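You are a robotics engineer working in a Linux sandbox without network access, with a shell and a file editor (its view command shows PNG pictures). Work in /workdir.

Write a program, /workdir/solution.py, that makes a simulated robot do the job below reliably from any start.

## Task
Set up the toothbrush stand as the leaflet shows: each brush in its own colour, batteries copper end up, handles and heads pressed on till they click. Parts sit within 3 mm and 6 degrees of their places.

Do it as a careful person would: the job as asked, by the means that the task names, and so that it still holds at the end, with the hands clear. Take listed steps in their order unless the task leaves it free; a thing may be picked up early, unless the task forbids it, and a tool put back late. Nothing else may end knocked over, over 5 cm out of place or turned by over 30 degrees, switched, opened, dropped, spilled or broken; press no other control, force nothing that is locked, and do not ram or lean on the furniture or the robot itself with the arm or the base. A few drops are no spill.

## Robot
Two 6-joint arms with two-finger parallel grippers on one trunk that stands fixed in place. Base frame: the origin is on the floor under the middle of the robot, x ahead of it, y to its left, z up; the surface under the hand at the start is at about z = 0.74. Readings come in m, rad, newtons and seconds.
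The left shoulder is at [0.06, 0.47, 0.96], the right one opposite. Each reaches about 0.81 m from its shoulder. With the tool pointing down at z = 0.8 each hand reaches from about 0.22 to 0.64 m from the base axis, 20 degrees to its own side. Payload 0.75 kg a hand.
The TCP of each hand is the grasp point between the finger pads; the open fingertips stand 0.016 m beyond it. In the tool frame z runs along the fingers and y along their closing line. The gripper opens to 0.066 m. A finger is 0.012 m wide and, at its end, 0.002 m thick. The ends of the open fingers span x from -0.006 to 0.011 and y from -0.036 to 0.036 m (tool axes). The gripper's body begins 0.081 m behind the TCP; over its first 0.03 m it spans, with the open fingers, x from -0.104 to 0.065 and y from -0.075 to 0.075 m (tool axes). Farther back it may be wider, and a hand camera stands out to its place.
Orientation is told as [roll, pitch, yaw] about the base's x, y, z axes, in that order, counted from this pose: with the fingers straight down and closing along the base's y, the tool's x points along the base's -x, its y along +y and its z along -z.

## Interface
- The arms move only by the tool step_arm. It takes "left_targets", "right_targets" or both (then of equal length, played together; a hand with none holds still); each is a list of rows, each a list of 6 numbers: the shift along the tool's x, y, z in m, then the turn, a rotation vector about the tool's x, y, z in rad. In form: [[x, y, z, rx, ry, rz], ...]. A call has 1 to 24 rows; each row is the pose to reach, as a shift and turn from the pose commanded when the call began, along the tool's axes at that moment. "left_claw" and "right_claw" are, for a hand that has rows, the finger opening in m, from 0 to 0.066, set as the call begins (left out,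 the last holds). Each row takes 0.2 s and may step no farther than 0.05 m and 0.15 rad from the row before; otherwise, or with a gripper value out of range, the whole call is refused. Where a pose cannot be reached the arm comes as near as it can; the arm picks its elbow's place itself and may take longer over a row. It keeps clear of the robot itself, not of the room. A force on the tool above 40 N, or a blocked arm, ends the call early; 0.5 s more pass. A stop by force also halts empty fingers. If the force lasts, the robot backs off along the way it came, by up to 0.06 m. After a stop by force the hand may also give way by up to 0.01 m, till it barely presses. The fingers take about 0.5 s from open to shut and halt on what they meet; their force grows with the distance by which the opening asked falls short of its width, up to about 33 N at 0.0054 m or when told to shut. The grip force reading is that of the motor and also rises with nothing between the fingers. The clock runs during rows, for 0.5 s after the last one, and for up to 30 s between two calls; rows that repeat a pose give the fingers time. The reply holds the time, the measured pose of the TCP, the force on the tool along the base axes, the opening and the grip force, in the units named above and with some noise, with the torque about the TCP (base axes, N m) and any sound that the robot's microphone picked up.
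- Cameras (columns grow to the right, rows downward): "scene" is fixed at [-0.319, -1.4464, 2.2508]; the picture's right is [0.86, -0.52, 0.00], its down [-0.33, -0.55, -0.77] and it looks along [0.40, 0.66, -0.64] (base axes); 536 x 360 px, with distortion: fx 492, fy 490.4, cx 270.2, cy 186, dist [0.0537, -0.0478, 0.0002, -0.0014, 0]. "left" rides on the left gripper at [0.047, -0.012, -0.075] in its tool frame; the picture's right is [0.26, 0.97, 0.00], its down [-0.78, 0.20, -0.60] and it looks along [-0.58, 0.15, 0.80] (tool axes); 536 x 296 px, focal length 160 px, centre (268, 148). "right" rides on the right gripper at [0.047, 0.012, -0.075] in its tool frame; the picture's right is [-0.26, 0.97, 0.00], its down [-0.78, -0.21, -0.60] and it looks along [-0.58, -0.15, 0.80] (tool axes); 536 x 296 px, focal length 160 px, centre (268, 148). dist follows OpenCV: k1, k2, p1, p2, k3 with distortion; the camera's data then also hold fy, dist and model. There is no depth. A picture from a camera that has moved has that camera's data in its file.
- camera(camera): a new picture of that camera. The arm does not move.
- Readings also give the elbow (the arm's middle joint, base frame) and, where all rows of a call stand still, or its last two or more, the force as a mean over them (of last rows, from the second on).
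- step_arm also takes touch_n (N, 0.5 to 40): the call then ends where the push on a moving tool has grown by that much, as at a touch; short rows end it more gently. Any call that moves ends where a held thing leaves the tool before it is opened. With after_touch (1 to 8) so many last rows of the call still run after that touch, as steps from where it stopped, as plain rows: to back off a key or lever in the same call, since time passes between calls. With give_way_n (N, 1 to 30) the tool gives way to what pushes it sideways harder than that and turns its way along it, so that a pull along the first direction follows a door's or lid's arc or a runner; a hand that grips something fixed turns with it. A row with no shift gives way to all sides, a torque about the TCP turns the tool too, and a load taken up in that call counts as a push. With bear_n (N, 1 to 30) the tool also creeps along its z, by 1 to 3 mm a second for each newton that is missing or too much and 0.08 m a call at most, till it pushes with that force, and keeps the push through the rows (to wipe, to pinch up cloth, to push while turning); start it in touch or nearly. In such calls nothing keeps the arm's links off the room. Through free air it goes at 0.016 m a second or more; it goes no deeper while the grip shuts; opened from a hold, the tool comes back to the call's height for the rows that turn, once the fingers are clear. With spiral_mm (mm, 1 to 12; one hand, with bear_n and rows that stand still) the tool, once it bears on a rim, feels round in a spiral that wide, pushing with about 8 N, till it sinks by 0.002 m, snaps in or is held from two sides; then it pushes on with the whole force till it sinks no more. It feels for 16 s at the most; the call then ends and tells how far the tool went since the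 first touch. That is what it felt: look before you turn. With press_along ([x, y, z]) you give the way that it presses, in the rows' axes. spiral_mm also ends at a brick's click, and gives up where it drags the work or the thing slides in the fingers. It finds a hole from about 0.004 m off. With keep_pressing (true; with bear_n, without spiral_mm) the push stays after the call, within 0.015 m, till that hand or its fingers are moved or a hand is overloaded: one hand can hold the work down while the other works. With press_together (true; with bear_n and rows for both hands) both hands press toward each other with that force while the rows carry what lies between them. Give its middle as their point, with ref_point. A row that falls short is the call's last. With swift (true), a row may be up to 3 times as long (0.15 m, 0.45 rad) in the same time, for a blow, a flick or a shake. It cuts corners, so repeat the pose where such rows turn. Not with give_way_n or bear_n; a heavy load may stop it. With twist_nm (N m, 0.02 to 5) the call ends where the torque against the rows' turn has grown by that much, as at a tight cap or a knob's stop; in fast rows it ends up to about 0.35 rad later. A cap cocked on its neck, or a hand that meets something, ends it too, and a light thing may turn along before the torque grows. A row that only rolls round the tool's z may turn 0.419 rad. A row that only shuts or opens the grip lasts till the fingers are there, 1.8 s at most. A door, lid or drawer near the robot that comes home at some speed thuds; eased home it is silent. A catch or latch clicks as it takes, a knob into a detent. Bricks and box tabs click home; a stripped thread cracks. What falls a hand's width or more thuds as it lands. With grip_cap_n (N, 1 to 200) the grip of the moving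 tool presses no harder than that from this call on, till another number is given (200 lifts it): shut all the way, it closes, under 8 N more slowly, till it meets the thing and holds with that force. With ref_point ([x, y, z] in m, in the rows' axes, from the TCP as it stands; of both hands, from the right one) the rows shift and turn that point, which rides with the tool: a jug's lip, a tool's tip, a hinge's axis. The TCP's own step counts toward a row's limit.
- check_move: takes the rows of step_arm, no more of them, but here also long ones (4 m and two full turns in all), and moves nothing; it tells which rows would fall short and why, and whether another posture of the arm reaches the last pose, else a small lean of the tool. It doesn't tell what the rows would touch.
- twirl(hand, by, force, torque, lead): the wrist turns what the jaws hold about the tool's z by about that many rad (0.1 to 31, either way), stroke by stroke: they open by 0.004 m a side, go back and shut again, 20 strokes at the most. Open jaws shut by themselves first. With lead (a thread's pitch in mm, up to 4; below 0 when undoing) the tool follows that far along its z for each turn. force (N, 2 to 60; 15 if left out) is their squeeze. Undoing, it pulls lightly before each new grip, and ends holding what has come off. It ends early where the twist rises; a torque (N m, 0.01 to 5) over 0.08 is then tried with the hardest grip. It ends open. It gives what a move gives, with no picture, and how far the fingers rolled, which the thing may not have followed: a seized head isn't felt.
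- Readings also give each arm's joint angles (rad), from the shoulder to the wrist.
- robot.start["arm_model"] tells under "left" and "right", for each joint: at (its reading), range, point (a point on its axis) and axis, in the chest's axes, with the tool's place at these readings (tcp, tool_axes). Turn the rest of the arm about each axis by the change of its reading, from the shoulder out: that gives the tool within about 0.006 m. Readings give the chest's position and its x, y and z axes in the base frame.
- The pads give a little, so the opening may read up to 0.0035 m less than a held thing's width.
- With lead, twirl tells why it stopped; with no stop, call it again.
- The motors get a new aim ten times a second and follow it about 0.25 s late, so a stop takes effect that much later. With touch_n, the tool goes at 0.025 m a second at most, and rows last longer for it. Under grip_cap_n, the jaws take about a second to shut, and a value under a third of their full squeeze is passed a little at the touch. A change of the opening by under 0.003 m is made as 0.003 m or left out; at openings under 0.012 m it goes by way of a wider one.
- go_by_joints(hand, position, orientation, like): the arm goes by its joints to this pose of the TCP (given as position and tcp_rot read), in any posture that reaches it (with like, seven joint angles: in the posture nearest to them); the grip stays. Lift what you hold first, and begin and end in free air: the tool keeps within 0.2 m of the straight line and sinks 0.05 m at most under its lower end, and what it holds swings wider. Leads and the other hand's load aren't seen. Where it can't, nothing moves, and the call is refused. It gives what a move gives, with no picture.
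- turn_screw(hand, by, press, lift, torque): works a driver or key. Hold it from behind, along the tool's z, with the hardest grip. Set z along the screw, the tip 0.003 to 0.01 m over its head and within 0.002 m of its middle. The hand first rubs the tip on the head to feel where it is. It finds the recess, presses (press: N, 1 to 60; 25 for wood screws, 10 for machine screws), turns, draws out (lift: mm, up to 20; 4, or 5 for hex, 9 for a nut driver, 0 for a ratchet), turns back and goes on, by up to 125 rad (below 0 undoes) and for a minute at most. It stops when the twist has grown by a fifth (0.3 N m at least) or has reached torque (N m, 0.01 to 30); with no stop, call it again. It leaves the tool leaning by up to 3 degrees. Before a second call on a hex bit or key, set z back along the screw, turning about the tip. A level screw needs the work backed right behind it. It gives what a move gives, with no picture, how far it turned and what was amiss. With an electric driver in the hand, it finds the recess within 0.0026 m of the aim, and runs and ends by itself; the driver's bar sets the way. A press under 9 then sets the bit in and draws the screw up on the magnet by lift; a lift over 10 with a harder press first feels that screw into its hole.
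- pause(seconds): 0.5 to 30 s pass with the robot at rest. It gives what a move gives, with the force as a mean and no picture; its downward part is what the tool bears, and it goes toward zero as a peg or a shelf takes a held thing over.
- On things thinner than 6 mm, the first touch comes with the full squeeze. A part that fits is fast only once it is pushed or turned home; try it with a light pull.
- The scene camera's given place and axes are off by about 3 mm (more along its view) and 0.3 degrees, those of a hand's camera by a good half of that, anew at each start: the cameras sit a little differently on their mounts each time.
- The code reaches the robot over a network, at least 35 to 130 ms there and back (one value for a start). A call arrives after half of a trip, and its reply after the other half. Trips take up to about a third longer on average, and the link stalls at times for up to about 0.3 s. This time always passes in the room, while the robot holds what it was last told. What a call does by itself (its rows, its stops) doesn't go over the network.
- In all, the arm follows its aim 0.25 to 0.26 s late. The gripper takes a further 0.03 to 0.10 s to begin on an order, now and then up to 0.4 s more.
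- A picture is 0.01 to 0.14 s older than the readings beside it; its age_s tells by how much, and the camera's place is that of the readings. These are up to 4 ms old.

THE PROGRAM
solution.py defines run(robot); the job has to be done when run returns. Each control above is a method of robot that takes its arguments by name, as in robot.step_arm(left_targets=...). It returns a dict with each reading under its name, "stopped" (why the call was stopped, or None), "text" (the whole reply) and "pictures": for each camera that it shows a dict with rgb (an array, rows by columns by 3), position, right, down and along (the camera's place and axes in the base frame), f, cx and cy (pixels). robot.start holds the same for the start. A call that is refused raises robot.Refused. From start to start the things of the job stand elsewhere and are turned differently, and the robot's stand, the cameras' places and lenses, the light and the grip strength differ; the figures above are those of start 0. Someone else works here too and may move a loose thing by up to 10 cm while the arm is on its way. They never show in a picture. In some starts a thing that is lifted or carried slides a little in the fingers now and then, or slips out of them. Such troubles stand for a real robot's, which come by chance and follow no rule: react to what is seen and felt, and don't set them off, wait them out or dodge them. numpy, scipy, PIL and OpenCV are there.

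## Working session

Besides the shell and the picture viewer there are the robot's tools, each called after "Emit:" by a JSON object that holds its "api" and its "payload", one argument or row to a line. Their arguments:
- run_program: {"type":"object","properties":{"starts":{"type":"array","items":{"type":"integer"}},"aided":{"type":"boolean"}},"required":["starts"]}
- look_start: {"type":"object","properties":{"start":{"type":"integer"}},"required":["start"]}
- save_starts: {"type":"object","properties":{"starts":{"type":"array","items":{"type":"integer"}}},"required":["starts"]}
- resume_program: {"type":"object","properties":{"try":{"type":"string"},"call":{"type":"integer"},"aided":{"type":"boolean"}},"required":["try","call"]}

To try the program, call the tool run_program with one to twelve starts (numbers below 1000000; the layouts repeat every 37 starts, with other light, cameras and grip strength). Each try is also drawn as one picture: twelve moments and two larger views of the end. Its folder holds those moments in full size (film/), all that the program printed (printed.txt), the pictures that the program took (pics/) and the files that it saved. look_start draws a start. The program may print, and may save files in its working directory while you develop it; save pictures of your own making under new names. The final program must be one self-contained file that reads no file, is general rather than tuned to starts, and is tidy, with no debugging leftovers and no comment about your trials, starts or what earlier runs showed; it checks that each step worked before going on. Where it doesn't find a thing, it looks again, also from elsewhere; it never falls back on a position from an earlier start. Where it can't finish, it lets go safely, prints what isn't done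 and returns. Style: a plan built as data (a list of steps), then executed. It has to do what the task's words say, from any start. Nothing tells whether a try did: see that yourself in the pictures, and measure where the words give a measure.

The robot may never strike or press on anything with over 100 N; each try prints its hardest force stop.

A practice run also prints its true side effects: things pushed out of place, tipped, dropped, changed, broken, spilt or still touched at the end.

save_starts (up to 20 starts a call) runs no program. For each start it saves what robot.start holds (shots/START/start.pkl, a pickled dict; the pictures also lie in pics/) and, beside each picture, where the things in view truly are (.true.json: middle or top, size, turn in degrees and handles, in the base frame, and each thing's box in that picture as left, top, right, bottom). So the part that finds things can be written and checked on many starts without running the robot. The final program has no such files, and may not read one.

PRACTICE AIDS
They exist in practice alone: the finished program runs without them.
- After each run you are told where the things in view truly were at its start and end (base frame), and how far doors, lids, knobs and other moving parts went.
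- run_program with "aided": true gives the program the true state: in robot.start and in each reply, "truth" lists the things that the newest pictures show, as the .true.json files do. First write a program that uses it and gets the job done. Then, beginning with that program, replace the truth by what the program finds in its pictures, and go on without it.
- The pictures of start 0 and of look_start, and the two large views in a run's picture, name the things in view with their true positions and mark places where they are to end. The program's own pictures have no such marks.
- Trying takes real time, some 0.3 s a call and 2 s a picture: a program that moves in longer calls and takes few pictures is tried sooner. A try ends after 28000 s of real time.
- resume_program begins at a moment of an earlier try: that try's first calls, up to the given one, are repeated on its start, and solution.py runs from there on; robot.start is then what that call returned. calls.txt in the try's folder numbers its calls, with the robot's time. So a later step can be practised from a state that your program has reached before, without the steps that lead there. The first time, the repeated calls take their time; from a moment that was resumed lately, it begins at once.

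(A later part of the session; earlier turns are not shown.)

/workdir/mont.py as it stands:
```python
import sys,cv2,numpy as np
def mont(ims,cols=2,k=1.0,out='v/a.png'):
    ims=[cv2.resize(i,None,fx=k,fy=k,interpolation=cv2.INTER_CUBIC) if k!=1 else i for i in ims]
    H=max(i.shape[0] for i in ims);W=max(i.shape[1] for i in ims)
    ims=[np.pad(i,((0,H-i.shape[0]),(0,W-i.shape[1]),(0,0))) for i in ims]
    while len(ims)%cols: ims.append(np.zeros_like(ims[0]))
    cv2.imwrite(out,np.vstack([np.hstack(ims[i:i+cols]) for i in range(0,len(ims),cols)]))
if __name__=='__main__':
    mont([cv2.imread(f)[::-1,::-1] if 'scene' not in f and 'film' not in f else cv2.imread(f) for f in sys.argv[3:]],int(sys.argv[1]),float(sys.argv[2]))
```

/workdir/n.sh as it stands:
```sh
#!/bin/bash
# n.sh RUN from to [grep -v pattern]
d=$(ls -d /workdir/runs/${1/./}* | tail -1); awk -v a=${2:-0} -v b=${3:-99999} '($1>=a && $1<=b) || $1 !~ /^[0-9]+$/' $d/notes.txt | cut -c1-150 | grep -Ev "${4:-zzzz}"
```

Emit:
{"api": "run_program", "payload": {
  "starts": [72,73,74,75,76,77,78,79],
  "aided": true
}}

```text
start 72: the program ran to its end; ended at 1030 s after 657 calls; force stops 0; side effects: none; picture: runs/029_start72/film.png
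truly, at the start (base frame, m): toothbrush stand middle [0.574, 0.047, 0.755], turned -83.0 degrees; sand timer middle [0.752, 0.328, 0.79], turned -84.0 degrees; mint toothpaste tube middle [0.64, -0.28, 0.81], turned -90.0 degrees; rinsing beaker middle [0.74, 0.442, 0.788], turned -84.0 degrees; battery cup middle [0.64, 0.343, 0.769], turned -84.0 degrees; toothbrush battery middle [0.536, 0.46, 0.773], turned -84.0 degrees; battery cup middle [0.626, 0.47, 0.769], turned -84.0 degrees; toothbrush battery middle [0.543, 0.397, 0.773], turned -84.0 degrees; battery cup middle [0.647, 0.28, 0.769], turned -84.0 degrees; toothbrush battery middle [0.551, 0.333, 0.773], turned -84.0 degrees; battery cup middle [0.633, 0.407, 0.769], turned -84.0 degrees; toothbrush battery middle [0.558, 0.27, 0.773], turned -84.0 degrees; brush handle middle [0.535, -0.248, 0.8], turned -90.0 degrees; brush head middle [0.428, -0.376, 0.785], turned -90.0 degrees; brush handle middle [0.535, -0.376, 0.8], turned -90.0 degrees; brush head middle [0.428, -0.312, 0.785], turned -90.0 degrees
truly, at the end (base frame, m): toothbrush stand middle [0.333, 0.04, 0.755], turned -84.0 degrees; sand timer middle [0.355, 0.133, 0.798], turned -63.0 degrees; mint toothpaste tube middle [0.364, 0.049, 0.818], turned -85.0 degrees; rinsing beaker middle [0.371, -0.044, 0.796], turned -104.0 degrees; battery cup middle [0.284, 0.134, 0.777], turned -46.0 degrees; toothbrush battery middle [0.536, 0.461, 0.773], turned -84.0 degrees; battery cup middle [0.292, 0.068, 0.777], turned -109.0 degrees; toothbrush battery middle [0.486, 0.134, 0.747], turned -135.0 degrees; battery cup middle [0.297, 0.004, 0.777], turned -89.0 degrees; battery cup middle [0.305, -0.06, 0.777], turned -110.0 degrees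; brush handle middle [0.535, -0.248, 0.8], turned -90.0 degrees; brush head middle [0.427, -0.376, 0.785], turned -90.0 degrees; brush handle middle [0.534, -0.376, 0.8], turned -90.0 degrees; brush handle middle [0.535, -0.184, 0.8], turned -90.0 degrees; brush handle middle [0.535, -0.312, 0.8], turned -90.0 degrees; brush head middle [0.428, -0.184, 0.785], turned -90.0 degrees
Trouble in fit tube None - the tube slipped from the fingers
Trouble in fit tube None - the tube stands askew
Trouble in fit cup yellow - the yellow cup slipped from the fingers
Trouble in fit cup blue - the blue cup is not where it was
Trouble in fit battery green - the battery does not go in
Trouble in fit battery pink - the battery does not go in
Trouble in fit battery pink - the battery is not where it was
Trouble in fit battery pink - the battery lies where the hand can't take it
Trouble in fit battery pink - the battery lies where the hand can't take it
Trouble in fit battery pink - the battery lies where the hand can't take it
Trouble in fit battery pink - the battery lies where the hand can't take it
Not done: fit battery pink; fit battery blue; drag right; fit handle blue; fit handle pink; fit handle green; fit handle yellow; fit head blue; fit head pink; fit head green; fit head yellow; park right; park left

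start 73: the program ran to its end; ended at 236 s after 139 calls; force stops 0; side effects: none; picture: runs/029_start73/film.png
truly, at the start (base frame, m): toothbrush stand middle [0.569, 0.054, 0.755], turned -112.0 degrees; sand timer middle [0.731, 0.355, 0.79], turned -78.0 degrees; mint toothpaste tube middle [0.633, -0.252, 0.81], turned -89.0 degrees; rinsing beaker middle [0.708, 0.467, 0.788], turned -78.0 degrees; battery cup middle [0.617, 0.36, 0.769], turned -78.0 degrees; toothbrush battery middle [0.503, 0.468, 0.773], turned -78.0 degrees; battery cup middle [0.592, 0.485, 0.769], turned -78.0 degrees; toothbrush battery middle [0.516, 0.405, 0.773], turned -78.0 degrees; battery cup middle [0.63, 0.297, 0.769], turned -78.0 degrees; toothbrush battery middle [0.529, 0.342, 0.773], turned -78.0 degrees; battery cup middle [0.604, 0.423, 0.769], turned -78.0 degrees; toothbrush battery middle [0.542, 0.279, 0.773], turned -78.0 degrees; brush handle middle [0.527, -0.222, 0.8], turned -89.0 degrees; brush head middle [0.423, -0.352, 0.785], turned -89.0 degrees; brush handle middle [0.529, -0.35, 0.8], turned -89.0 degrees; brush head middle [0.421, -0.288, 0.785], turned -89.0 degrees
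truly, at the end (base frame, m): toothbrush stand middle [0.334, 0.043, 0.755], turned -88.0 degrees; sand timer middle [0.665, 0.082, 0.755], turned -72.0 degrees; mint toothpaste tube middle [0.633, -0.252, 0.81], turned -89.0 degrees; rinsing beaker middle [0.367, -0.045, 0.796], turned -122.0 degrees; battery cup middle [0.617, 0.36, 0.769], turned -78.0 degrees; toothbrush battery middle [0.503, 0.468, 0.773], turned -78.0 degrees; battery cup middle [0.592, 0.485, 0.769], turned -78.0 degrees; toothbrush battery middle [0.516, 0.405, 0.773], turned -78.0 degrees; battery cup middle [0.63, 0.297, 0.769], turned -78.0 degrees; toothbrush battery middle [0.529, 0.342, 0.773], turned -78.0 degrees; battery cup middle [0.604, 0.423, 0.769], turned -78.0 degrees; toothbrush battery middle [0.542, 0.279, 0.773], turned -78.0 degrees; brush handle middle [0.527, -0.222, 0.8], turned -89.0 degrees; brush head middle [0.423, -0.352, 0.785], turned -89.0 degrees; brush handle middle [0.529, -0.35, 0.8], turned -89.0 degrees; brush head middle [0.421, -0.288, 0.785], turned -89.0 degrees
Trouble in fit timer None - the timer slipped from the fingers
Trouble in fit timer None - the timer lies where the hand can't take it
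Trouble in fit timer None - the timer lies where the hand can't take it
Trouble in fit timer None - the timer lies where the hand can't take it
Trouble in fit timer None - the timer lies where the hand can't take it
Trouble in fit timer None - the timer lies where the hand can't take it
Not done: fit timer; fit tube; fit cup yellow; fit cup green; fit cup pink; fit cup blue; fit battery yellow; fit battery green; fit battery pink; fit battery blue; drag right; fit handle blue; fit handle pink; fit handle green; fit handle yellow; fit head blue; fit head pink; fit head green; fit head yellow; park right; park left

start 74: the program ran to its end; ended at 327 s after 203 calls; force stops 0; side effects: none; picture: runs/029_start74/film.png
truly, at the start (base frame, m): toothbrush stand middle [0.559, 0.062, 0.755], turned -107.0 degrees; sand timer middle [0.728, 0.313, 0.79], turned -92.0 degrees; mint toothpaste tube middle [0.64, -0.28, 0.81], turned -90.0 degrees; rinsing beaker middle [0.732, 0.428, 0.788], turned -92.0 degrees; battery cup middle [0.619, 0.346, 0.769], turned -92.0 degrees; toothbrush battery middle [0.534, 0.477, 0.773], turned -92.0 degrees; battery cup middle [0.624, 0.474, 0.769], turned -92.0 degrees; toothbrush battery middle [0.531, 0.413, 0.773], turned -92.0 degrees; battery cup middle [0.616, 0.282, 0.769], turned -92.0 degrees; toothbrush battery middle [0.529, 0.349, 0.773], turned -92.0 degrees; battery cup middle [0.621, 0.41, 0.769], turned -92.0 degrees; toothbrush battery middle [0.526, 0.285, 0.773], turned -92.0 degrees; brush handle middle [0.535, -0.248, 0.8], turned -90.0 degrees; brush head middle [0.428, -0.376, 0.785], turned -90.0 degrees; brush handle middle [0.535, -0.376, 0.8], turned -90.0 degrees; brush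 head middle [0.428, -0.312, 0.785], turned -90.0 degrees
truly, at the end (base frame, m): toothbrush stand middle [0.33, 0.042, 0.755], turned -86.0 degrees; sand timer middle [0.356, 0.134, 0.798], turned -74.0 degrees; mint toothpaste tube middle [0.362, 0.049, 0.818], turned -86.0 degrees; rinsing beaker middle [0.366, -0.043, 0.796], turned -87.0 degrees; battery cup middle [0.619, 0.346, 0.769], turned -92.0 degrees; toothbrush battery middle [0.534, 0.477, 0.773], turned -92.0 degrees; battery cup middle [0.624, 0.474, 0.769], turned -92.0 degrees; toothbrush battery middle [0.531, 0.413, 0.773], turned -92.0 degrees; battery cup middle [0.616, 0.282, 0.769], turned -92.0 degrees; toothbrush battery middle [0.529, 0.349, 0.773], turned -92.0 degrees; battery cup middle [0.599, 0.311, 0.761], turned -29.0 degrees; toothbrush battery middle [0.526, 0.285, 0.773], turned -92.0 degrees; brush handle middle [0.534, -0.248, 0.8], turned -90.0 degrees; brush head middle [0.427, -0.376, 0.785], turned -90.0 degrees; brush handle middle [0.534, -0.376, 0.8], turned -90.0 degrees; brush head middle [0.427, -0.312, 0.785], turned -90.0 degrees
Trouble in drag left - the stand is not where it was
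Trouble in fit cup yellow - the yellow cup slipped from the fingers
Trouble in fit cup yellow - the yellow cup lies where the hand can't take it
Trouble in fit cup yellow - the yellow cup lies where the hand can't take it
Trouble in fit cup yellow - the yellow cup lies where the hand can't take it
Trouble in fit cup yellow - the yellow cup lies where the hand can't take it
Trouble in fit cup yellow - the yellow cup lies where the hand can't take it
Not done: fit cup yellow; fit cup green; fit cup pink; fit cup blue; fit battery yellow; fit battery green; fit battery pink; fit battery blue; drag right; fit handle blue; fit handle pink; fit handle green; fit handle yellow; fit head blue; fit head pink; fit head green; fit head yellow; park right; park left

start 75: the program ran to its end; ended at 1104 s after 708 calls; force stops 0; side effects: none; picture: runs/029_start75/film.png
truly, at the start (base frame, m): toothbrush stand middle [0.607, 0.042, 0.755], turned -89.0 degrees; sand timer middle [0.761, 0.383, 0.79], turned -70.0 degrees; mint toothpaste tube middle [0.637, -0.272, 0.81], turned -89.0 degrees; rinsing beaker middle [0.721, 0.491, 0.788], turned -70.0 degrees; battery cup middle [0.648, 0.372, 0.769], turned -70.0 degrees; toothbrush battery middle [0.519, 0.461, 0.773], turned -70.0 degrees; battery cup middle [0.604, 0.492, 0.769], turned -70.0 degrees; toothbrush battery middle [0.541, 0.401, 0.773], turned -70.0 degrees; battery cup middle [0.67, 0.312, 0.769], turned -70.0 degrees; toothbrush battery middle [0.563, 0.341, 0.773], turned -70.0 degrees; battery cup middle [0.626, 0.432, 0.769], turned -70.0 degrees; toothbrush battery middle [0.585, 0.281, 0.773], turned -70.0 degrees; brush handle middle [0.531, -0.242, 0.8], turned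 -89.0 degrees; brush head middle [0.426, -0.371, 0.785], turned -89.0 degrees; brush handle middle [0.533, -0.37, 0.8], turned -89.0 degrees; brush head middle [0.425, -0.307, 0.785], turned -89.0 degrees
truly, at the end (base frame, m): toothbrush stand middle [0.323, -0.005, 0.755], turned -74.0 degrees; sand timer middle [0.328, 0.09, 0.798], turned -36.0 degrees; mint toothpaste tube middle [0.352, 0.009, 0.818], turned -72.0 degrees; rinsing beaker middle [0.377, -0.081, 0.796], turned -82.0 degrees; battery cup middle [0.259, 0.078, 0.777], turned -40.0 degrees; battery cup middle [0.277, 0.015, 0.777], turned -83.0 degrees; battery cup middle [0.295, -0.048, 0.777], turned -70.0 degrees; battery cup middle [0.314, -0.11, 0.777], turned -43.0 degrees; brush handle middle [0.259, 0.078, 0.842], turned -72.0 degrees; brush head middle [0.258, 0.077, 0.913], turned -76.0 degrees; brush handle middle [0.277, 0.015, 0.842], turned -75.0 degrees; brush head middle [0.275, 0.015, 0.913], turned -74.0 degrees; brush handle middle [0.295, -0.048, 0.842], turned -73.0 degrees; brush head middle [0.294, -0.048, 0.913], turned -72.0 degrees; brush handle middle [0.314, -0.11, 0.842], turned -72.0 degrees; brush head middle [0.312, -0.11, 0.913], turned -71.0 degrees
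Trouble in fit cup yellow - the yellow cup slipped from the fingers
Trouble in fit handle blue - the blue handle slipped from the fingers

start 76: the program ran to its end; ended at 663 s after 393 calls; force stops 0; side effects: none; picture: runs/029_start76/film.png
truly, at the start (base frame, m): toothbrush stand middle [0.536, 0.07, 0.755], turned -78.0 degrees; sand timer middle [0.712, 0.315, 0.79], turned -98.0 degrees; mint toothpaste tube middle [0.64, -0.28, 0.81], turned -90.0 degrees; rinsing beaker middle [0.727, 0.429, 0.788], turned -98.0 degrees; battery cup middle [0.607, 0.357, 0.769], turned -98.0 degrees; toothbrush battery middle [0.535, 0.496, 0.773], turned -98.0 degrees; battery cup middle [0.624, 0.484, 0.769], turned -98.0 degrees; toothbrush battery middle [0.526, 0.433, 0.773], turned -98.0 degrees; battery cup middle [0.598, 0.294, 0.769], turned -98.0 degrees; toothbrush battery middle [0.518, 0.369, 0.773], turned -98.0 degrees; battery cup middle [0.615, 0.421, 0.769], turned -98.0 degrees; toothbrush battery middle [0.509, 0.306, 0.773], turned -98.0 degrees; brush handle middle [0.535, -0.248, 0.8], turned -90.0 degrees; brush head middle [0.428, -0.376, 0.785], turned -90.0 degrees; brush handle middle [0.535, -0.376, 0.8], turned -90.0 degrees; brush head middle [0.428, -0.312, 0.785], turned -90.0 degrees
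truly, at the end (base frame, m): toothbrush stand middle [0.333, 0.043, 0.755], turned -90.0 degrees; sand timer middle [0.365, 0.133, 0.798], turned 71.0 degrees; rinsing beaker middle [0.362, -0.045, 0.796], turned -114.0 degrees; battery cup middle [0.295, 0.141, 0.777], turned -83.0 degrees; toothbrush battery middle [0.535, 0.496, 0.773], turned -98.0 degrees; toothbrush battery middle [0.526, 0.433, 0.773], turned -98.0 degrees; toothbrush battery middle [0.518, 0.369, 0.773], turned -98.0 degrees; toothbrush battery middle [0.434, 0.049, 0.747], turned -153.0 degrees; brush handle middle [0.535, -0.248, 0.8], turned -90.0 degrees; brush head middle [0.428, -0.376, 0.785], turned -90.0 degrees; brush handle middle [0.535, -0.376, 0.8], turned -90.0 degrees; brush head middle [0.428, -0.312, 0.785], turned -90.0 degrees; brush handle middle [0.535, -0.184, 0.8], turned -90.0 degrees; brush head middle [0.428, -0.248, 0.785], turned -90.0 degrees; brush handle middle [0.535, -0.312, 0.8], turned -90.0 degrees; brush head middle [0.428, -0.184, 0.785], turned -90.0 degrees
Trouble in fit timer None - the timer slipped from the fingers
Trouble in fit battery yellow - the battery slipped from the fingers
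Trouble in fit battery yellow - the battery is not to be seen
Trouble in fit battery yellow - the battery lies where the hand can't take it
Trouble in fit battery yellow - the battery is not to be seen
Trouble in fit battery yellow - the battery is not to be seen
Trouble in fit battery yellow - the battery lies where the hand can't take it
Not done: fit battery yellow; fit battery green; fit battery pink; fit battery blue; drag right; fit handle blue; fit handle pink; fit handle green; fit handle yellow; fit head blue; fit head pink; fit head green; fit head yellow; park right; park left

start 77: the program ran to its end; ended at 794 s after 513 calls; force stops 0; side effects: none; picture: runs/029_start77/film.png
truly, at the start (base frame, m): toothbrush stand middle [0.587, 0.051, 0.755], turned -80.0 degrees; sand timer middle [0.742, 0.313, 0.79], turned -100.0 degrees; mint toothpaste tube middle [0.64, -0.28, 0.81], turned -90.0 degrees; rinsing beaker middle [0.761, 0.426, 0.788], turned -100.0 degrees; battery cup middle [0.638, 0.359, 0.769], turned -100.0 degrees; toothbrush battery middle [0.571, 0.5, 0.773], turned -100.0 degrees; battery cup middle [0.659, 0.485, 0.769], turned -100.0 degrees; toothbrush battery middle [0.56, 0.437, 0.773], turned -100.0 degrees; battery cup middle [0.627, 0.296, 0.769], turned -100.0 degrees; toothbrush battery middle [0.549, 0.374, 0.773], turned -100.0 degrees; battery cup middle [0.649, 0.422, 0.769], turned -100.0 degrees; toothbrush battery middle [0.538, 0.311, 0.773], turned -100.0 degrees; brush handle middle [0.535, -0.248, 0.8], turned -90.0 degrees; brush head middle [0.428, -0.376, 0.785], turned -90.0 degrees; brush handle middle [0.535, -0.376, 0.8], turned -90.0 degrees; brush head middle [0.428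, -0.312, 0.785], turned -90.0 degrees
truly, at the end (base frame, m): toothbrush stand middle [0.314, -0.015, 0.755], turned -73.0 degrees; sand timer middle [0.318, 0.08, 0.798], turned -67.0 degrees; mint toothpaste tube middle [0.343, 0.0, 0.818], turned -72.0 degrees; rinsing beaker middle [0.368, -0.089, 0.796], turned -99.0 degrees; battery cup middle [0.249, 0.066, 0.777], turned -64.0 degrees; toothbrush battery middle [0.249, 0.066, 0.785], turned -114.0 degrees; battery cup middle [0.268, 0.005, 0.777], turned -101.0 degrees; toothbrush battery middle [0.268, 0.005, 0.785], turned -164.0 degrees; battery cup middle [0.287, -0.057, 0.777], turned -80.0 degrees; battery cup middle [0.307, -0.12, 0.777], turned -97.0 degrees; brush handle middle [0.249, 0.066, 0.842], turned -73.0 degrees; brush head middle [0.433, -0.139, 0.777], turned -81.0 degrees; brush handle middle [0.268, 0.005, 0.842], turned -73.0 degrees; brush head middle [0.427, -0.312, 0.785], turned -90.0 degrees; brush handle middle [0.287, -0.057, 0.842], turned -73.0 degrees; brush head middle [0.427, -0.248, 0.785], turned -90.0 degrees
Trouble in fit cup blue - the blue cup is not where it was
Trouble in fit head blue - the blue head slipped from the fingers
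Trouble in fit head blue - the right hand can't bring the blue head to its place
Trouble in fit head blue - the right hand can't bring the blue head to its place
Trouble in fit head blue - the right hand can't bring the blue head to its place
Trouble in fit head blue - the right hand can't bring the blue head to its place
Trouble in fit head blue - the right hand can't bring the blue head to its place
Not done: fit head blue; fit head pink; fit head green; fit head yellow; park right; park left

start 78: the program ran to its end; ended at 720 s after 402 calls; force stops 0; side effects: none; picture: runs/029_start78/film.png
truly, at the start (base frame, m): toothbrush stand middle [0.562, 0.061, 0.755], turned -80.0 degrees; sand timer middle [0.766, 0.356, 0.79], turned -89.0 degrees; mint toothpaste tube middle [0.64, -0.28, 0.81], turned -90.0 degrees; rinsing beaker middle [0.763, 0.471, 0.788], turned -89.0 degrees; battery cup middle [0.655, 0.381, 0.769], turned -89.0 degrees; toothbrush battery middle [0.562, 0.506, 0.773], turned -89.0 degrees; battery cup middle [0.652, 0.509, 0.769], turned -89.0 degrees; toothbrush battery middle [0.563, 0.442, 0.773], turned -89.0 degrees; battery cup middle [0.656, 0.317, 0.769], turned -89.0 degrees; toothbrush battery middle [0.565, 0.379, 0.773], turned -89.0 degrees; battery cup middle [0.653, 0.445, 0.769], turned -89.0 degrees; toothbrush battery middle [0.567, 0.315, 0.773], turned -89.0 degrees; brush handle middle [0.535, -0.248, 0.8], turned -90.0 degrees; brush head middle [0.428, -0.376, 0.785], turned -90.0 degrees; brush handle middle [0.535, -0.376, 0.8], turned -90.0 degrees; brush head middle [0.428, -0.312, 0.785], turned -90.0 degrees
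truly, at the end (base frame, m): toothbrush stand middle [0.316, 0.04, 0.755], turned -80.0 degrees; sand timer middle [0.332, 0.134, 0.798], turned -137.0 degrees; mint toothpaste tube middle [0.348, 0.05, 0.818], turned -80.0 degrees; rinsing beaker middle [0.36, -0.041, 0.796], turned -108.0 degrees; toothbrush battery middle [0.561, 0.506, 0.773], turned -89.0 degrees; toothbrush battery middle [0.563, 0.442, 0.773], turned -89.0 degrees; toothbrush battery middle [0.564, 0.378, 0.773], turned -89.0 degrees; toothbrush battery middle [0.505, 0.165, 0.747], turned 176.0 degrees; brush handle middle [0.535, -0.248, 0.8], turned -90.0 degrees; brush head middle [0.428, -0.376, 0.785], turned -90.0 degrees; brush handle middle [0.535, -0.376, 0.8], turned -90.0 degrees; brush head middle [0.428, -0.312, 0.785], turned -90.0 degrees; brush handle middle [0.535, -0.184, 0.8], turned -90.0 degrees; brush head middle [0.428, -0.248, 0.785], turned -90.0 degrees; brush handle middle [0.535, -0.312, 0.8], turned -90.0 degrees; brush head middle [0.428, -0.184, 0.785], turned -90.0 degrees
Trouble in fit timer None - the timer slipped from the fingers
Trouble in fit cup yellow - the yellow cup is not where it was
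Trouble in fit battery yellow - the battery slipped from the fingers
Trouble in fit battery yellow - the battery is not to be seen
Trouble in fit battery yellow - the battery is not to be seen
Trouble in fit battery yellow - the battery is not to be seen
Trouble in fit battery yellow - the battery is not to be seen
Trouble in fit battery yellow - the battery is not to be seen
Not done: fit battery yellow; fit battery green; fit battery pink; fit battery blue; drag right; fit handle blue; fit handle pink; fit handle green; fit handle yellow; fit head blue; fit head pink; fit head green; fit head yellow; park right; park left

start 79: the program ran to its end; ended at 444 s after 280 calls; force stops 0; side effects: tb cell is still touched; picture: runs/029_start79/film.png
truly, at the start (base frame, m): toothbrush stand middle [0.574, 0.048, 0.755], turned -95.0 degrees; sand timer middle [0.757, 0.33, 0.79], turned -89.0 degrees; mint toothpaste tube middle [0.64, -0.28, 0.81], turned -90.0 degrees; rinsing beaker middle [0.756, 0.445, 0.788], turned -89.0 degrees; battery cup middle [0.647, 0.357, 0.769], turned -89.0 degrees; toothbrush battery middle [0.555, 0.484, 0.773], turned -89.0 degrees; battery cup middle [0.645, 0.485, 0.769], turned -89.0 degrees; toothbrush battery middle [0.556, 0.42, 0.773], turned -89.0 degrees; battery cup middle [0.647, 0.293, 0.769], turned -89.0 degrees; toothbrush battery middle [0.557, 0.356, 0.773], turned -89.0 degrees; battery cup middle [0.646, 0.421, 0.769], turned -89.0 degrees; toothbrush battery middle [0.557, 0.292, 0.773], turned -89.0 degrees; brush handle middle [0.535, -0.248, 0.8], turned -90.0 degrees; brush head middle [0.428, -0.376, 0.785], turned -90.0 degrees; brush handle middle [0.535, -0.376,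 0.8], turned -90.0 degrees; brush head middle [0.428, -0.312, 0.785], turned -90.0 degrees
truly, at the end (base frame, m): toothbrush stand middle [0.332, 0.041, 0.755], turned -85.0 degrees; sand timer middle [0.356, 0.133, 0.798], turned -55.0 degrees; mint toothpaste tube middle [0.364, 0.049, 0.818], turned -85.0 degrees; rinsing beaker middle [0.37, -0.045, 0.796], turned -100.0 degrees; battery cup middle [0.285, 0.135, 0.777], turned -84.0 degrees; toothbrush battery middle [0.555, 0.484, 0.773], turned -89.0 degrees; battery cup middle [0.291, 0.07, 0.777], turned -83.0 degrees; toothbrush battery middle [0.556, 0.42, 0.773], turned -89.0 degrees; battery cup middle [0.297, 0.005, 0.777], turned -85.0 degrees; toothbrush battery middle [0.557, 0.356, 0.773], turned -89.0 degrees; battery cup middle [0.303, -0.06, 0.777], turned -130.0 degrees; toothbrush battery middle [0.293, 0.447, 0.987], turned 131.0 degrees; brush handle middle [0.534, -0.248, 0.8], turned -90.0 degrees; brush head middle [0.427, -0.376, 0.785], turned -90.0 degrees; brush handle middle [0.534, -0.376, 0.8], turned -90.0 degrees; brush head middle [0.427, -0.312, 0.785], turned -90.0 degrees
Trouble in fit battery yellow - the battery slipped from the fingers
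Trouble in fit battery yellow - a pose is out of the left arm's reach
Trouble in fit battery yellow - a pose is out of the left arm's reach
Trouble in fit battery yellow - a pose is out of the left arm's reach
Trouble in fit battery yellow - a pose is out of the left arm's reach
Trouble in fit battery yellow - a pose is out of the left arm's reach
Not done: fit battery yellow; fit battery green; fit battery pink; fit battery blue; drag right; fit handle blue; fit handle pink; fit handle green; fit handle yellow; fit head blue; fit head pink; fit head green; fit head yellow; park right; park left
Trouble in letting go - a pose is out of the left arm's reach
```

```bash
cd /workdir && python3 j.py 029_start72; ./n.sh 029_start72 330 660 'snap|slip 0|expect|over|approach miss' | head -150
```

```text
029_start72 fit battery pink 656 | NOT DONE 10/19 max 1.8mm yaw -1 battery1:1.8/+0/z+42/t2(age47) battery LYING [0.486, 0.134, 0.747]
   tries drag3 tub5 bat13 bat8 | slips -3.5,19@600 -3.5,21@594 -3.5,20@588 -3.5,15@583 -2.5,12@574 -2.5,9@571 -2.0,6@564 -2.0,7@562 -1.5,3@559 -1.5,4@555 -4.0,7@497 -4.0,6@482 -4.5,0@478 -4.0,5@484 -4.0,0@474 -3.0,0@471 -3.5,2@468 -3.5,0@4 | fronts 
    135 TEXT forced drop tube 0.35 [0.609, -0.224, 0.831]
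    137 TROUBLE the tube slipped from the fingers
    217 TROUBLE the tube stands askew
    263 TEXT forced drop yellow cup 0.6 [0.495, 0.082, 0.868]
    264 HEARD thud
    265 TROUBLE the yellow cup slipped from the fingers
    348 TROUBLE the blue cup is not where it was
    494 TROUBLE the battery does not go in
    610 TROUBLE the battery does not go in
    621 TROUBLE the battery is not where it was
    629 TROUBLE the battery lies where the hand can't take it
    637 TROUBLE the battery lies where the hand can't take it
    645 TROUBLE the battery lies where the hand can't take it
    653 TROUBLE the battery lies where the hand can't take it
331 held [8.3, -0.2, 36.3] 10.6 0.842
334 held [8.4, -0.2, 36.5] 10.6 0.825
338 held [8.4, -0.2, 36.4] 10.6 0.69
339 down [0.8, 0.1, 6.2] [0.0, 0.0, 0.0]
341 push 3 [1.0, 0.7, -2.3] [-4.1, 8.8, 4.1] 
345 placed pink cup [-38.1, 33.0, 15.8] 0.854
345 == fit cup blue
345 grip blue cup [0.6, -15.0, 0.0, 15.0]
348 TROUBLE the blue cup is not where it was
354 located blue cup [0.87, 0.869, 0.646, 0.714] [0.717, 0.321, 0.74] [0.0, 0.0, 1.0]
354 grip blue cup [6.7, -15.0, 15.0, 30.0]
365 gap 0.024 21.8
368 held [19.0, -0.5, 30.8] 29.9 0.893
371 held [19.1, -0.5, 30.9] 30.2 0.721
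375 held [19.1, -0.6, 31.1] 30.0 0.761
376 down [2.1, 0.4, 7.6] [0.0, 0.0, 0.0]
378 push 3 [1.9, 1.3, -1.1] [-0.4, 0.2, 6.9] 
382 placed blue cup [-38.3, 97.6, 15.4] 0.948
382 == fit battery yellow
382 grip battery [0.6, -45.0, -75.0, 15.0]
392 gap 0.013 21.9
395 held [15.6, -0.4, 49.4] 14.7 0.52
397 held [16.6, -0.6, 49.3] 16.0 0.737
401 held [16.7, -0.5, 49.3] 16.1 0.595
402 down [0.4, -0.1, 31.6] [0.0, 0.0, 0.0]
404 push 1 [1.2, 1.0, 12.9] [7.6, -16.9, -2.4] 
408 placed battery [-38.0, -97.6, 19.1] 0.938
408 == fit battery green
408 grip battery [0.0, -15.0, -75.0, 10.0]
416 gap 0.013 22.5
419 held [12.0, 0.4, 53.1] 11.5 0.779
422 held [11.8, 0.4, 53.3] 11.3 0.741
426 held [11.8, 0.4, 53.5] 11.3 0.672
427 down [0.9, -1.9, 37.2] [0.0, 0.0, 0.0]
429 held [12.0, 0.3, 53.0] 11.2 0.669
430 down [1.0, -1.5, 37.7] [-0.33, 0.65, 0.0]
432 held [12.4, 0.5, 52.6] 11.7 0.66
433 down [0.5, -1.1, 38.0] [-0.567, 0.962, 0.0]
436 held [12.2, 0.3, 52.1] 11.6 0.606
440 held [12.5, 0.4, 52.1] 11.9 0.635
441 down [1.9, -0.5, 38.7] [-0.1, 1.6, 0.0]
443 held [12.5, 0.6, 51.6] 11.8 0.659
444 down [-1.8, -0.7, 38.8] [-1.8, 0.8, 0.0]
446 held [12.8, 0.4, 51.4] 12.1 0.637
447 down [1.3, -2.0, 38.7] [0.748, 0.176, 0.0]
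450 held [13.0, 0.4, 51.3] 12.5 0.591
454 held [13.4, 0.4, 51.2] 13.0 0.682
455 down [0.5, 1.1, 39.1] [-0.6, 2.4, 0.0]
457 held [13.1, 0.6, 51.2] 12.8 0.661
458 down [0.3, -2.4, 38.7] [-1.2, -0.6, 0.0]
460 held [12.2, 0.4, 51.0] 11.7 0.638
461 down [2.2, -0.7, 39.5] [0.9, 1.4, 0.0]
464 held [12.6, 0.6, 51.0] 12.3 0.587
468 held [13.8, 0.5, 50.6] 14.0 0.651
469 down [-1.1, -0.9, 39.3] [-2.4, 1.7, 0.0]
471 held [12.1, 0.5, 51.1] 11.7 0.649
472 down [1.3, -2.6, 38.8] [0.198, -0.578, 0.0]
474 held [12.1, 0.5, 50.6] 11.8 0.626
475 down [0.9, 0.5, 39.4] [0.0, 3.1, 0.0]
478 held [12.5, 0.7, 50.6] 12.4 0.588
482 held [16.7, 0.3, 49.4] 18.4 0.76
484 held [15.9, 0.3, 49.4] 17.3 0.601
488 held [12.0, 0.7, 50.1] 11.8 0.563
490 held [12.1, 0.7, 50.3] 12.0 0.549
494 held [16.5, 0.2, 49.3] 18.2 0.624
494 TROUBLE the battery does not go in
494 shelf 0.001 [0.55, 0.14, 0.74] [0.0, 0.0, 1.0]
497 held [18.1, 0.1, 48.6] 20.2 0.37
503 grip battery [0.2, -15.0, -75.0, 15.0]
510 gap 0.013 21.8
513 held [15.5, 0.0, 51.8] 14.7 0.537
516 held [15.6, -0.0, 51.9] 14.8 0.704
520 held [15.5, -0.1, 52.0] 14.9 0.587
521 down [-0.6, 0.2, 30.7] [0.0, 0.0, 0.0]
523 push 1 [-1.4, 0.3, 13.5] [-1.9, 3.8, -3.7] 
527 placed battery [-37.7, -33.0, 17.9] 1.0
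527 == fit battery pink
527 grip battery [0.1, -30.0, -75.0, 10.0]
535 gap 0.013 21.7
538 held [11.7, -0.0, 53.5] 10.3 0.838
541 held [12.0, -0.1, 53.4] 10.7 0.604
545 held [10.8, 0.0, 54.2] 9.1 0.674
546 down [1.1, -2.5, 36.5] [0.0, 0.0, 0.0]
548 held [12.0, 0.1, 53.1] 10.5 0.731
549 down [0.3, -2.0, 37.4] [-0.389, 0.871, 0.0]
551 held [12.5, 0.2, 52.8] 11.0 0.738
552 down [0.9, -1.9, 37.6] [-0.4, 1.3, 0.0]
555 held [15.2, -0.0, 51.6] 14.8 0.591
559 held [14.5, -0.0, 51.9] 13.8 0.7
560 down [1.1, -0.4, 38.2] [-0.1, 2.0, 0.0]
562 held [19.6, -0.4, 49.7] 20.6 0.8
564 held [17.9, -0.1, 50.4] 18.2 0.525
568 held [17.8, -0.1, 50.5] 18.3 0.63
569 down [1.5, -2.2, 38.4] [0.443, 0.644, 0.0]
571 held [19.2, -0.1, 49.5] 20.5 0.623
572 down [0.9, -0.5, 38.6] [-0.9, 2.8, 0.0]
574 held [23.9, -0.5, 47.4] 26.8 0.748
576 held [24.0, -0.5, 47.3] 27.1 0.592
580 held [24.0, -0.5, 47.4] 27.0 0.446
581 down [3.2, -0.8, 38.6] [0.8, 2.2, 0.0]
583 held [23.8, -0.1, 46.1] 27.7 0.501
584 down [0.0, -1.9, 39.3] [-2.8, 2.2, 0.0]
586 held [11.4, 0.4, 52.8] 10.4 0.495
588 held [27.6, -0.3, 44.6] 33.1 0.567
592 held [11.9, 0.5, 52.9] 10.5 0.338
594 held [28.3, -0.4, 44.2] 34.2 0.566
598 held [12.0, 0.5, 52.9] 10.5 0.36
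600 held [27.6, -0.4, 44.5] 33.2 0.566
604 held [11.6, 0.6, 52.8] 10.4 0.412
606 held [27.8, -0.4, 44.3] 33.5 0.608
610 held [11.7, 0.5, 52.9] 10.4 0.396
610 TROUBLE the battery does not go in
610 shelf 0.002 [0.48, 0.14, 0.74] [0.0, 0.0, 1.0]
613 held [12.0, 0.7, 52.8] 10.7 0.395
619 grip battery [0.0, -30.0, -75.0, 10.0]
621 TROUBLE the battery is not where it was
627 located battery [0.387, 0.384, 0.512, 0.456] [0.468, 0.151, 0.747] [0.643, -0.766, 0.0]
629 end battery 0.858 0.0 [0.707, -0.707, -0.005]
629 end battery 0.217 0.0 [-0.704, 0.71, 0.002]
629 TROUBLE the battery lies where the hand can't take it
635 located battery [0.368, 0.354, 0.498, 0.456] [0.465, 0.154, 0.747] [0.643, -0.766, 0.0]
637 end battery 0.835 0.0 [0.707, -0.707, -0.006]
637 end battery 0.206 0.0 [-0.7, 0.714, 0.002]
637 TROUBLE the battery lies where the hand can't take it
643 located battery [0.372, 0.385, 0.519, 0.485] [0.465, 0.154, 0.747] [0.643, -0.766, 0.0]
645 end battery 0.865 0.0 [0.708, -0.706, -0.006]
645 end battery 0.223 0.0 [-0.703, 0.711, 0.002]
645 TROUBLE the battery lies where the hand can't take it
651 located battery [0.357, 0.352, 0.512, 0.477] [0.465, 0.154, 0.747] [0.643, -0.766, 0.0]
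653 end battery 0.816 0.0 [0.708, -0.706, -0.007]
653 end battery 0.182 0.0 [-0.702, 0.712, 0.002]
653 TROUBLE the battery lies where the hand can't take it
656 real 854.9 cpu 106.2
```

```bash
cd /workdir && cat rq.py; python3 rq.py 029 z 72:c401 72:c426 72:c440 72:c520 72:c545 72:c559
```

```text
"rq.py BATCH mode s:k ... refit and draw"
from rp import *
ims=[];Rs={}
for a in sys.argv[3:]:
    s,k=a.split(':'); R=Rs.setdefault(s,None) or Replay('%s_start%s'%(sys.argv[1],s)); Rs[s]=R
    if k[0]=='c': k=[i for i,sn in enumerate(R.L['snaps']) if sn['call']<=int(k[1:])][-1]
    v=R.load(int(k),'before' if 'F' in sys.argv[2] else 'after')
    if 'F' in sys.argv[2]: v.fit(R.job.known())
    im=draw(v,R.job.known(),*{'w':(1.25,None),'m':(2,(100,70,436,296)),'z':(4,(188,130,348,296))}[sys.argv[2][0]]); cv2.putText(im,'%s c%d'%(a,R.L['snaps'][int(k)]['call']),(3,14),0,.5,(0,255,255)); ims.append(im)
mont(ims,3 if len(ims)>4 or len(ims)==3 else 2)
```

View /workdir/v/a.png

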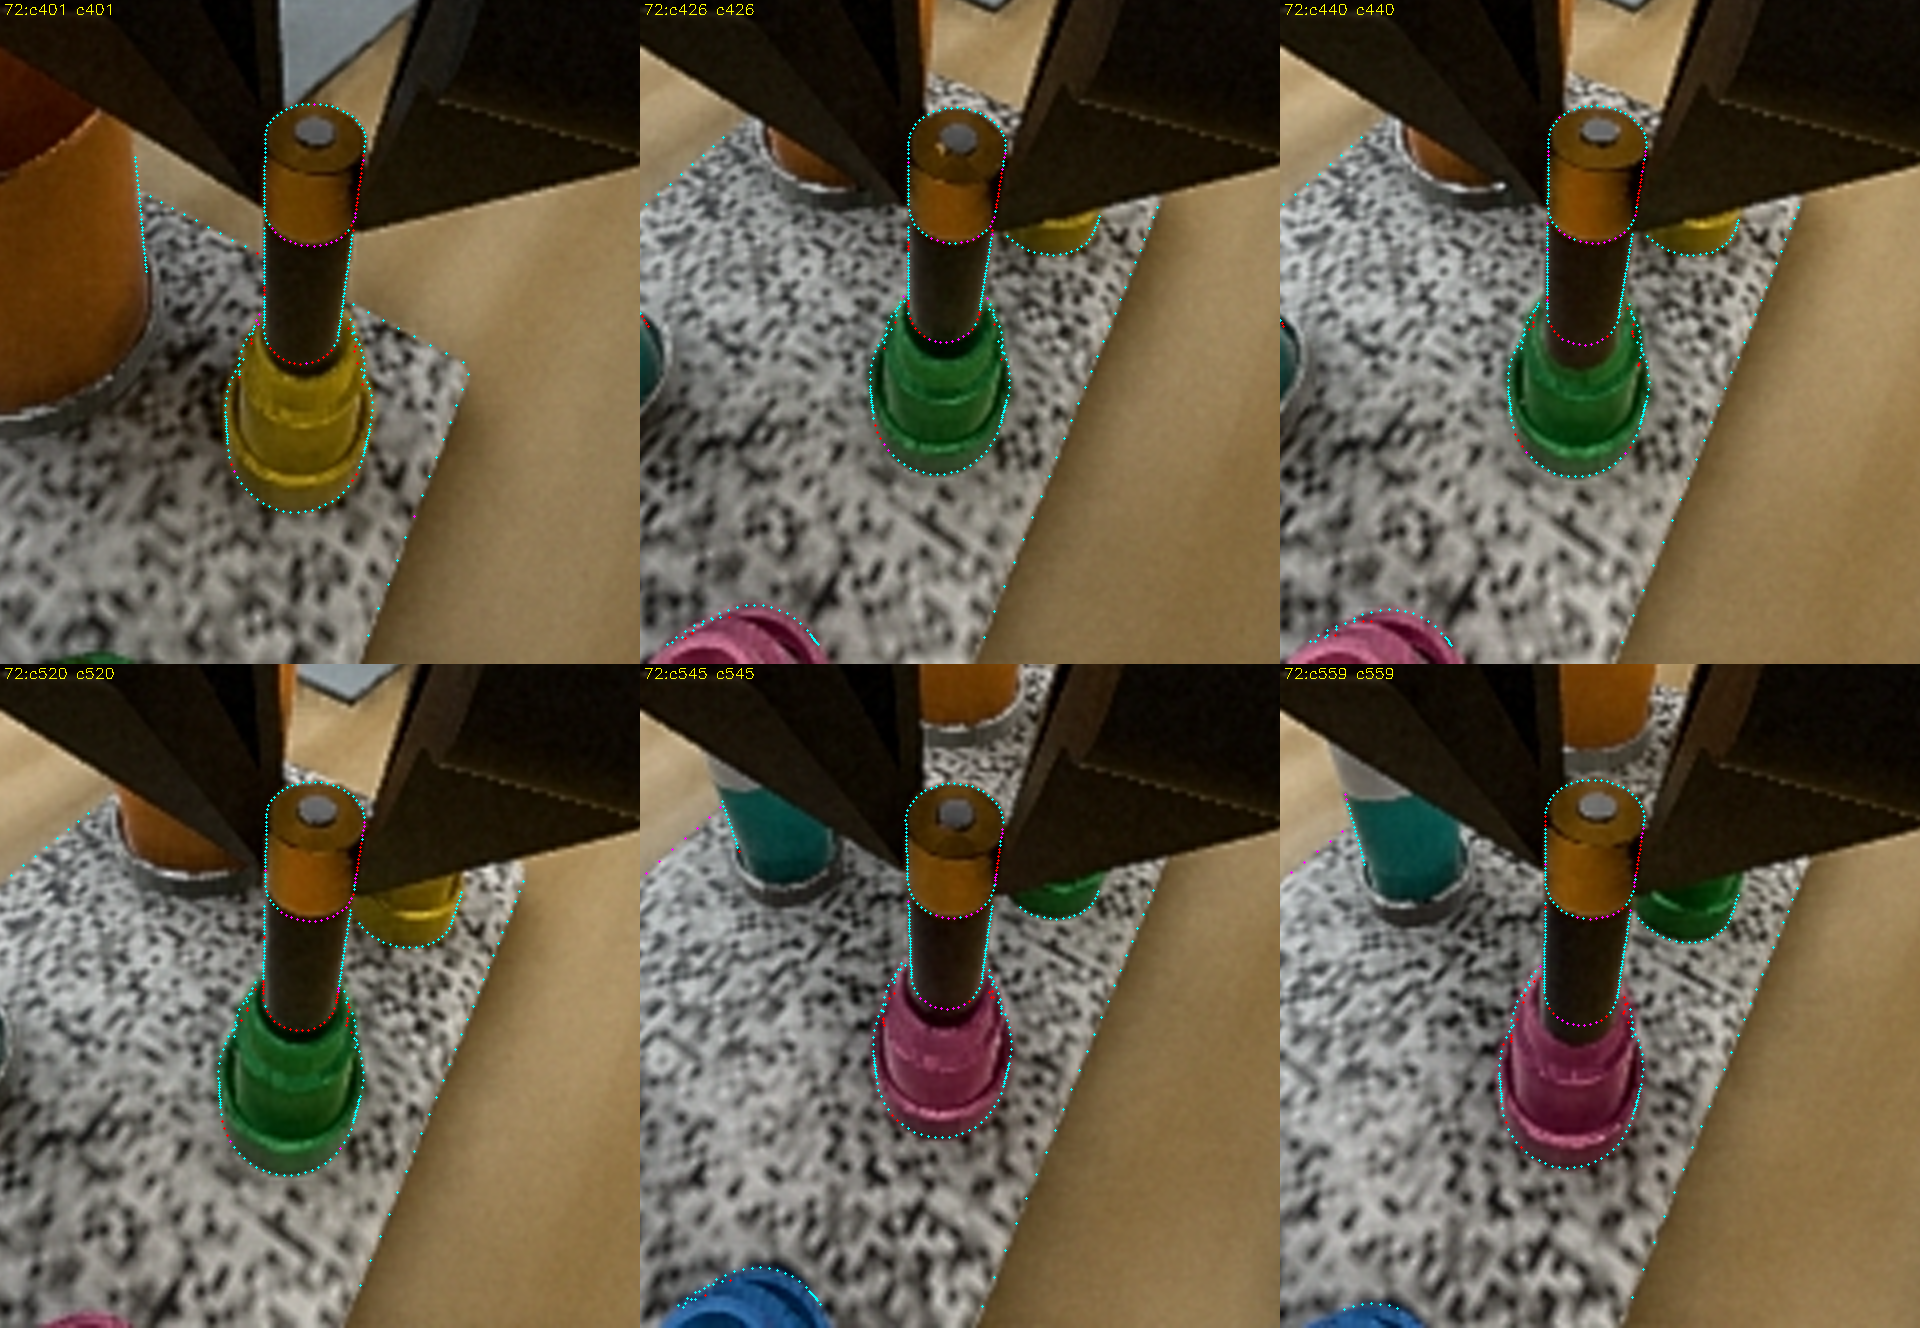

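```bash
cd /workdir && cat z5.py; cat rp.py; python3 rq.py 029 z 72:c419 72:c429 72:c436 72:c555 72:c588 72:c592; ls runs | cut -c1-3 | uniq -c | tail -12
```

```text
import glob,re,numpy as np,collections
np.set_printoptions(precision=2,suppress=True,linewidth=200)
seqs=[]
for d in sorted(glob.glob('runs/02[2345]_*')+glob.glob('runs/02[78]_*')):
    cur=None
    for n in open(d+'/notes.txt'):
        w=n.split()
        if len(w)>2 and w[1]=='grip': kind=w[-5]; cur=[]; seqs.append((d[5:],kind,cur)); new=True
        if len(w)>2 and w[1]=='hover': h=np.array(eval(re.findall(r'\[.*?\]',n)[0])); new=True
        if len(w)>2 and w[1]=='down' and new:
            m,a=[np.array(eval(x)) for x in re.findall(r'\[.*?\]',n)]; cur.append((h,m,a)); new=False
by=collections.defaultdict(list)
for d,k,c in seqs: by[k].append(len(c))
for k in by: print(k,np.bincount(by[k]))
for k in by:
    A=[];B=[]
    for d,kk,c in seqs:
        if kk==k:
            for (h,m,a),(h2,m2,a2) in zip(c,c[1:]): A+=list((m-a)[:2]); B+=list((m2-a2)[:2])
    if len(A)>4: A,B=np.array(A),np.array(B); print(k,len(A)//2,'slope',A@B/(A@A),'rms',B.std())
for d,k,c in seqs:
    if len(c)>=4: print(d,k,' '.join('(%.1f,%.1f|%.0f)'%tuple(m-a) for h,m,a in c))
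for k in by:
    M=np.array([c[0][1] for d,kk,c in seqs if kk==k and c]); print(k,'first down mean',M.mean(0),'sd',M.std(0))
"replay tools: python3 rp.py RUN k1 k2 ... draws snapshots"
import pickle,types,glob,time,sys,os
for f in sorted(glob.glob('/workdir/src/*.py')): exec(''.join(l for l in open(f) if not l.endswith('  #D\n')))
from mont import mont
from PIL import Image
def rundir(r): return sorted(glob.glob('/workdir/runs/%s'%r) or glob.glob('/workdir/runs/%s*'%r))[-1] if r!='.' else sorted(glob.glob('/workdir/runs/*'))[-1]
class Replay:
    def __init__(s,r):
        s.dir=rundir(r); s.L=pickle.load(open(s.dir+'/log.pkl','rb')); s.job=Job(types.SimpleNamespace(start=s.L['start']))
        s.pics=[f for f in sorted(glob.glob(s.dir+'/pics/*.png'),key=lambda f:int(os.path.basename(f).split('_')[0])) if not os.path.basename(f).startswith('000')]
    def load(s,k,when='after'):
        sn=s.L['snaps'][k]; job=s.job; st=sn.get(when,sn['before']); al=[job.stand]+job.parts+[a.camera for a in job.arms.values()]
        for a in job.arms.values(): a.q,a.errors,a.gap,a.gain=st['arms'][a.side]; a.held=None
        for b,(p,R,par,kn,m,sh) in zip(al,st['bodies']):
            b.p,b.R,b.known,b.match,b.shown=p,R,kn,m,sh; b.parent=None if par is None else job.arms[par] if isinstance(par,str) else al[par]
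            if isinstance(par,str) and b.kind!='camera': job.arms[par].held=b
        for i,x in st.get('sunk',{}).items(): al[i].sunk=x
        if sn['cov'] is not None: job.belief.cov=sn['cov'].astype(float)+1e-12*np.eye(len(sn['cov']))
        pic=dict(s.L['start']['pictures'][sn['side']]); pic['rgb']=np.array(Image.open(s.pics[sn['pic']-1-s.L['pics']]).convert('RGB'))
        return View(job.arms[sn['side']],pic)
def draw(v,bodies,k=2,crop=None):
    im=cv2.resize(v.picture['rgb'][...,::-1],None,fx=k,fy=k,interpolation=cv2.INTER_CUBIC); v.aim()
    for b,pc,X,uv,n in v.outlines(bodies):
        out,clear=v.edges(pc.colour,uv,n,2)
        for q,o,c in zip(uv,out,clear): cv2.circle(im,tuple(np.rint((q+.5)*k-.5).astype(int)),0 if k<4 else 1,(255,255,255) if k<4 else (255,255,0) if c and abs(o)<1.3 else (0,0,255) if c else (255,0,255),-1)
    im=im[::-1,::-1]
    if crop: im=im[int(crop[1]*k):int(crop[3]*k),int(crop[0]*k):int(crop[2]*k)]
    return im.copy()
if __name__=='__main__':
    R=Replay(sys.argv[1]); mode=sys.argv[2]; ims=[]
    for k in sys.argv[3:]:
        if k[0]=='c': k=[i for i,sn in enumerate(R.L['snaps']) if sn['call']<=int(k[1:])][-1]
        v=R.load(int(k)); im=draw(v,R.job.known(),*{'w':(1.25,None),'m':(2,(100,70,436,296)),'z':(4,(188,130,348,296))}[mode]); cv2.putText(im,'%s c%d'%(k,R.L['snaps'][int(k)]['call']),(3,14),0,.5,(0,255,255)); ims.append(im)
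    mont(ims,3 if len(ims)>4 or len(ims)==3 else 2)
      6 018
      1 019
      8 020
      3 021
     12 022
     12 023
     12 024
     12 025
     12 026
      8 027
      8 028
      8 029
```

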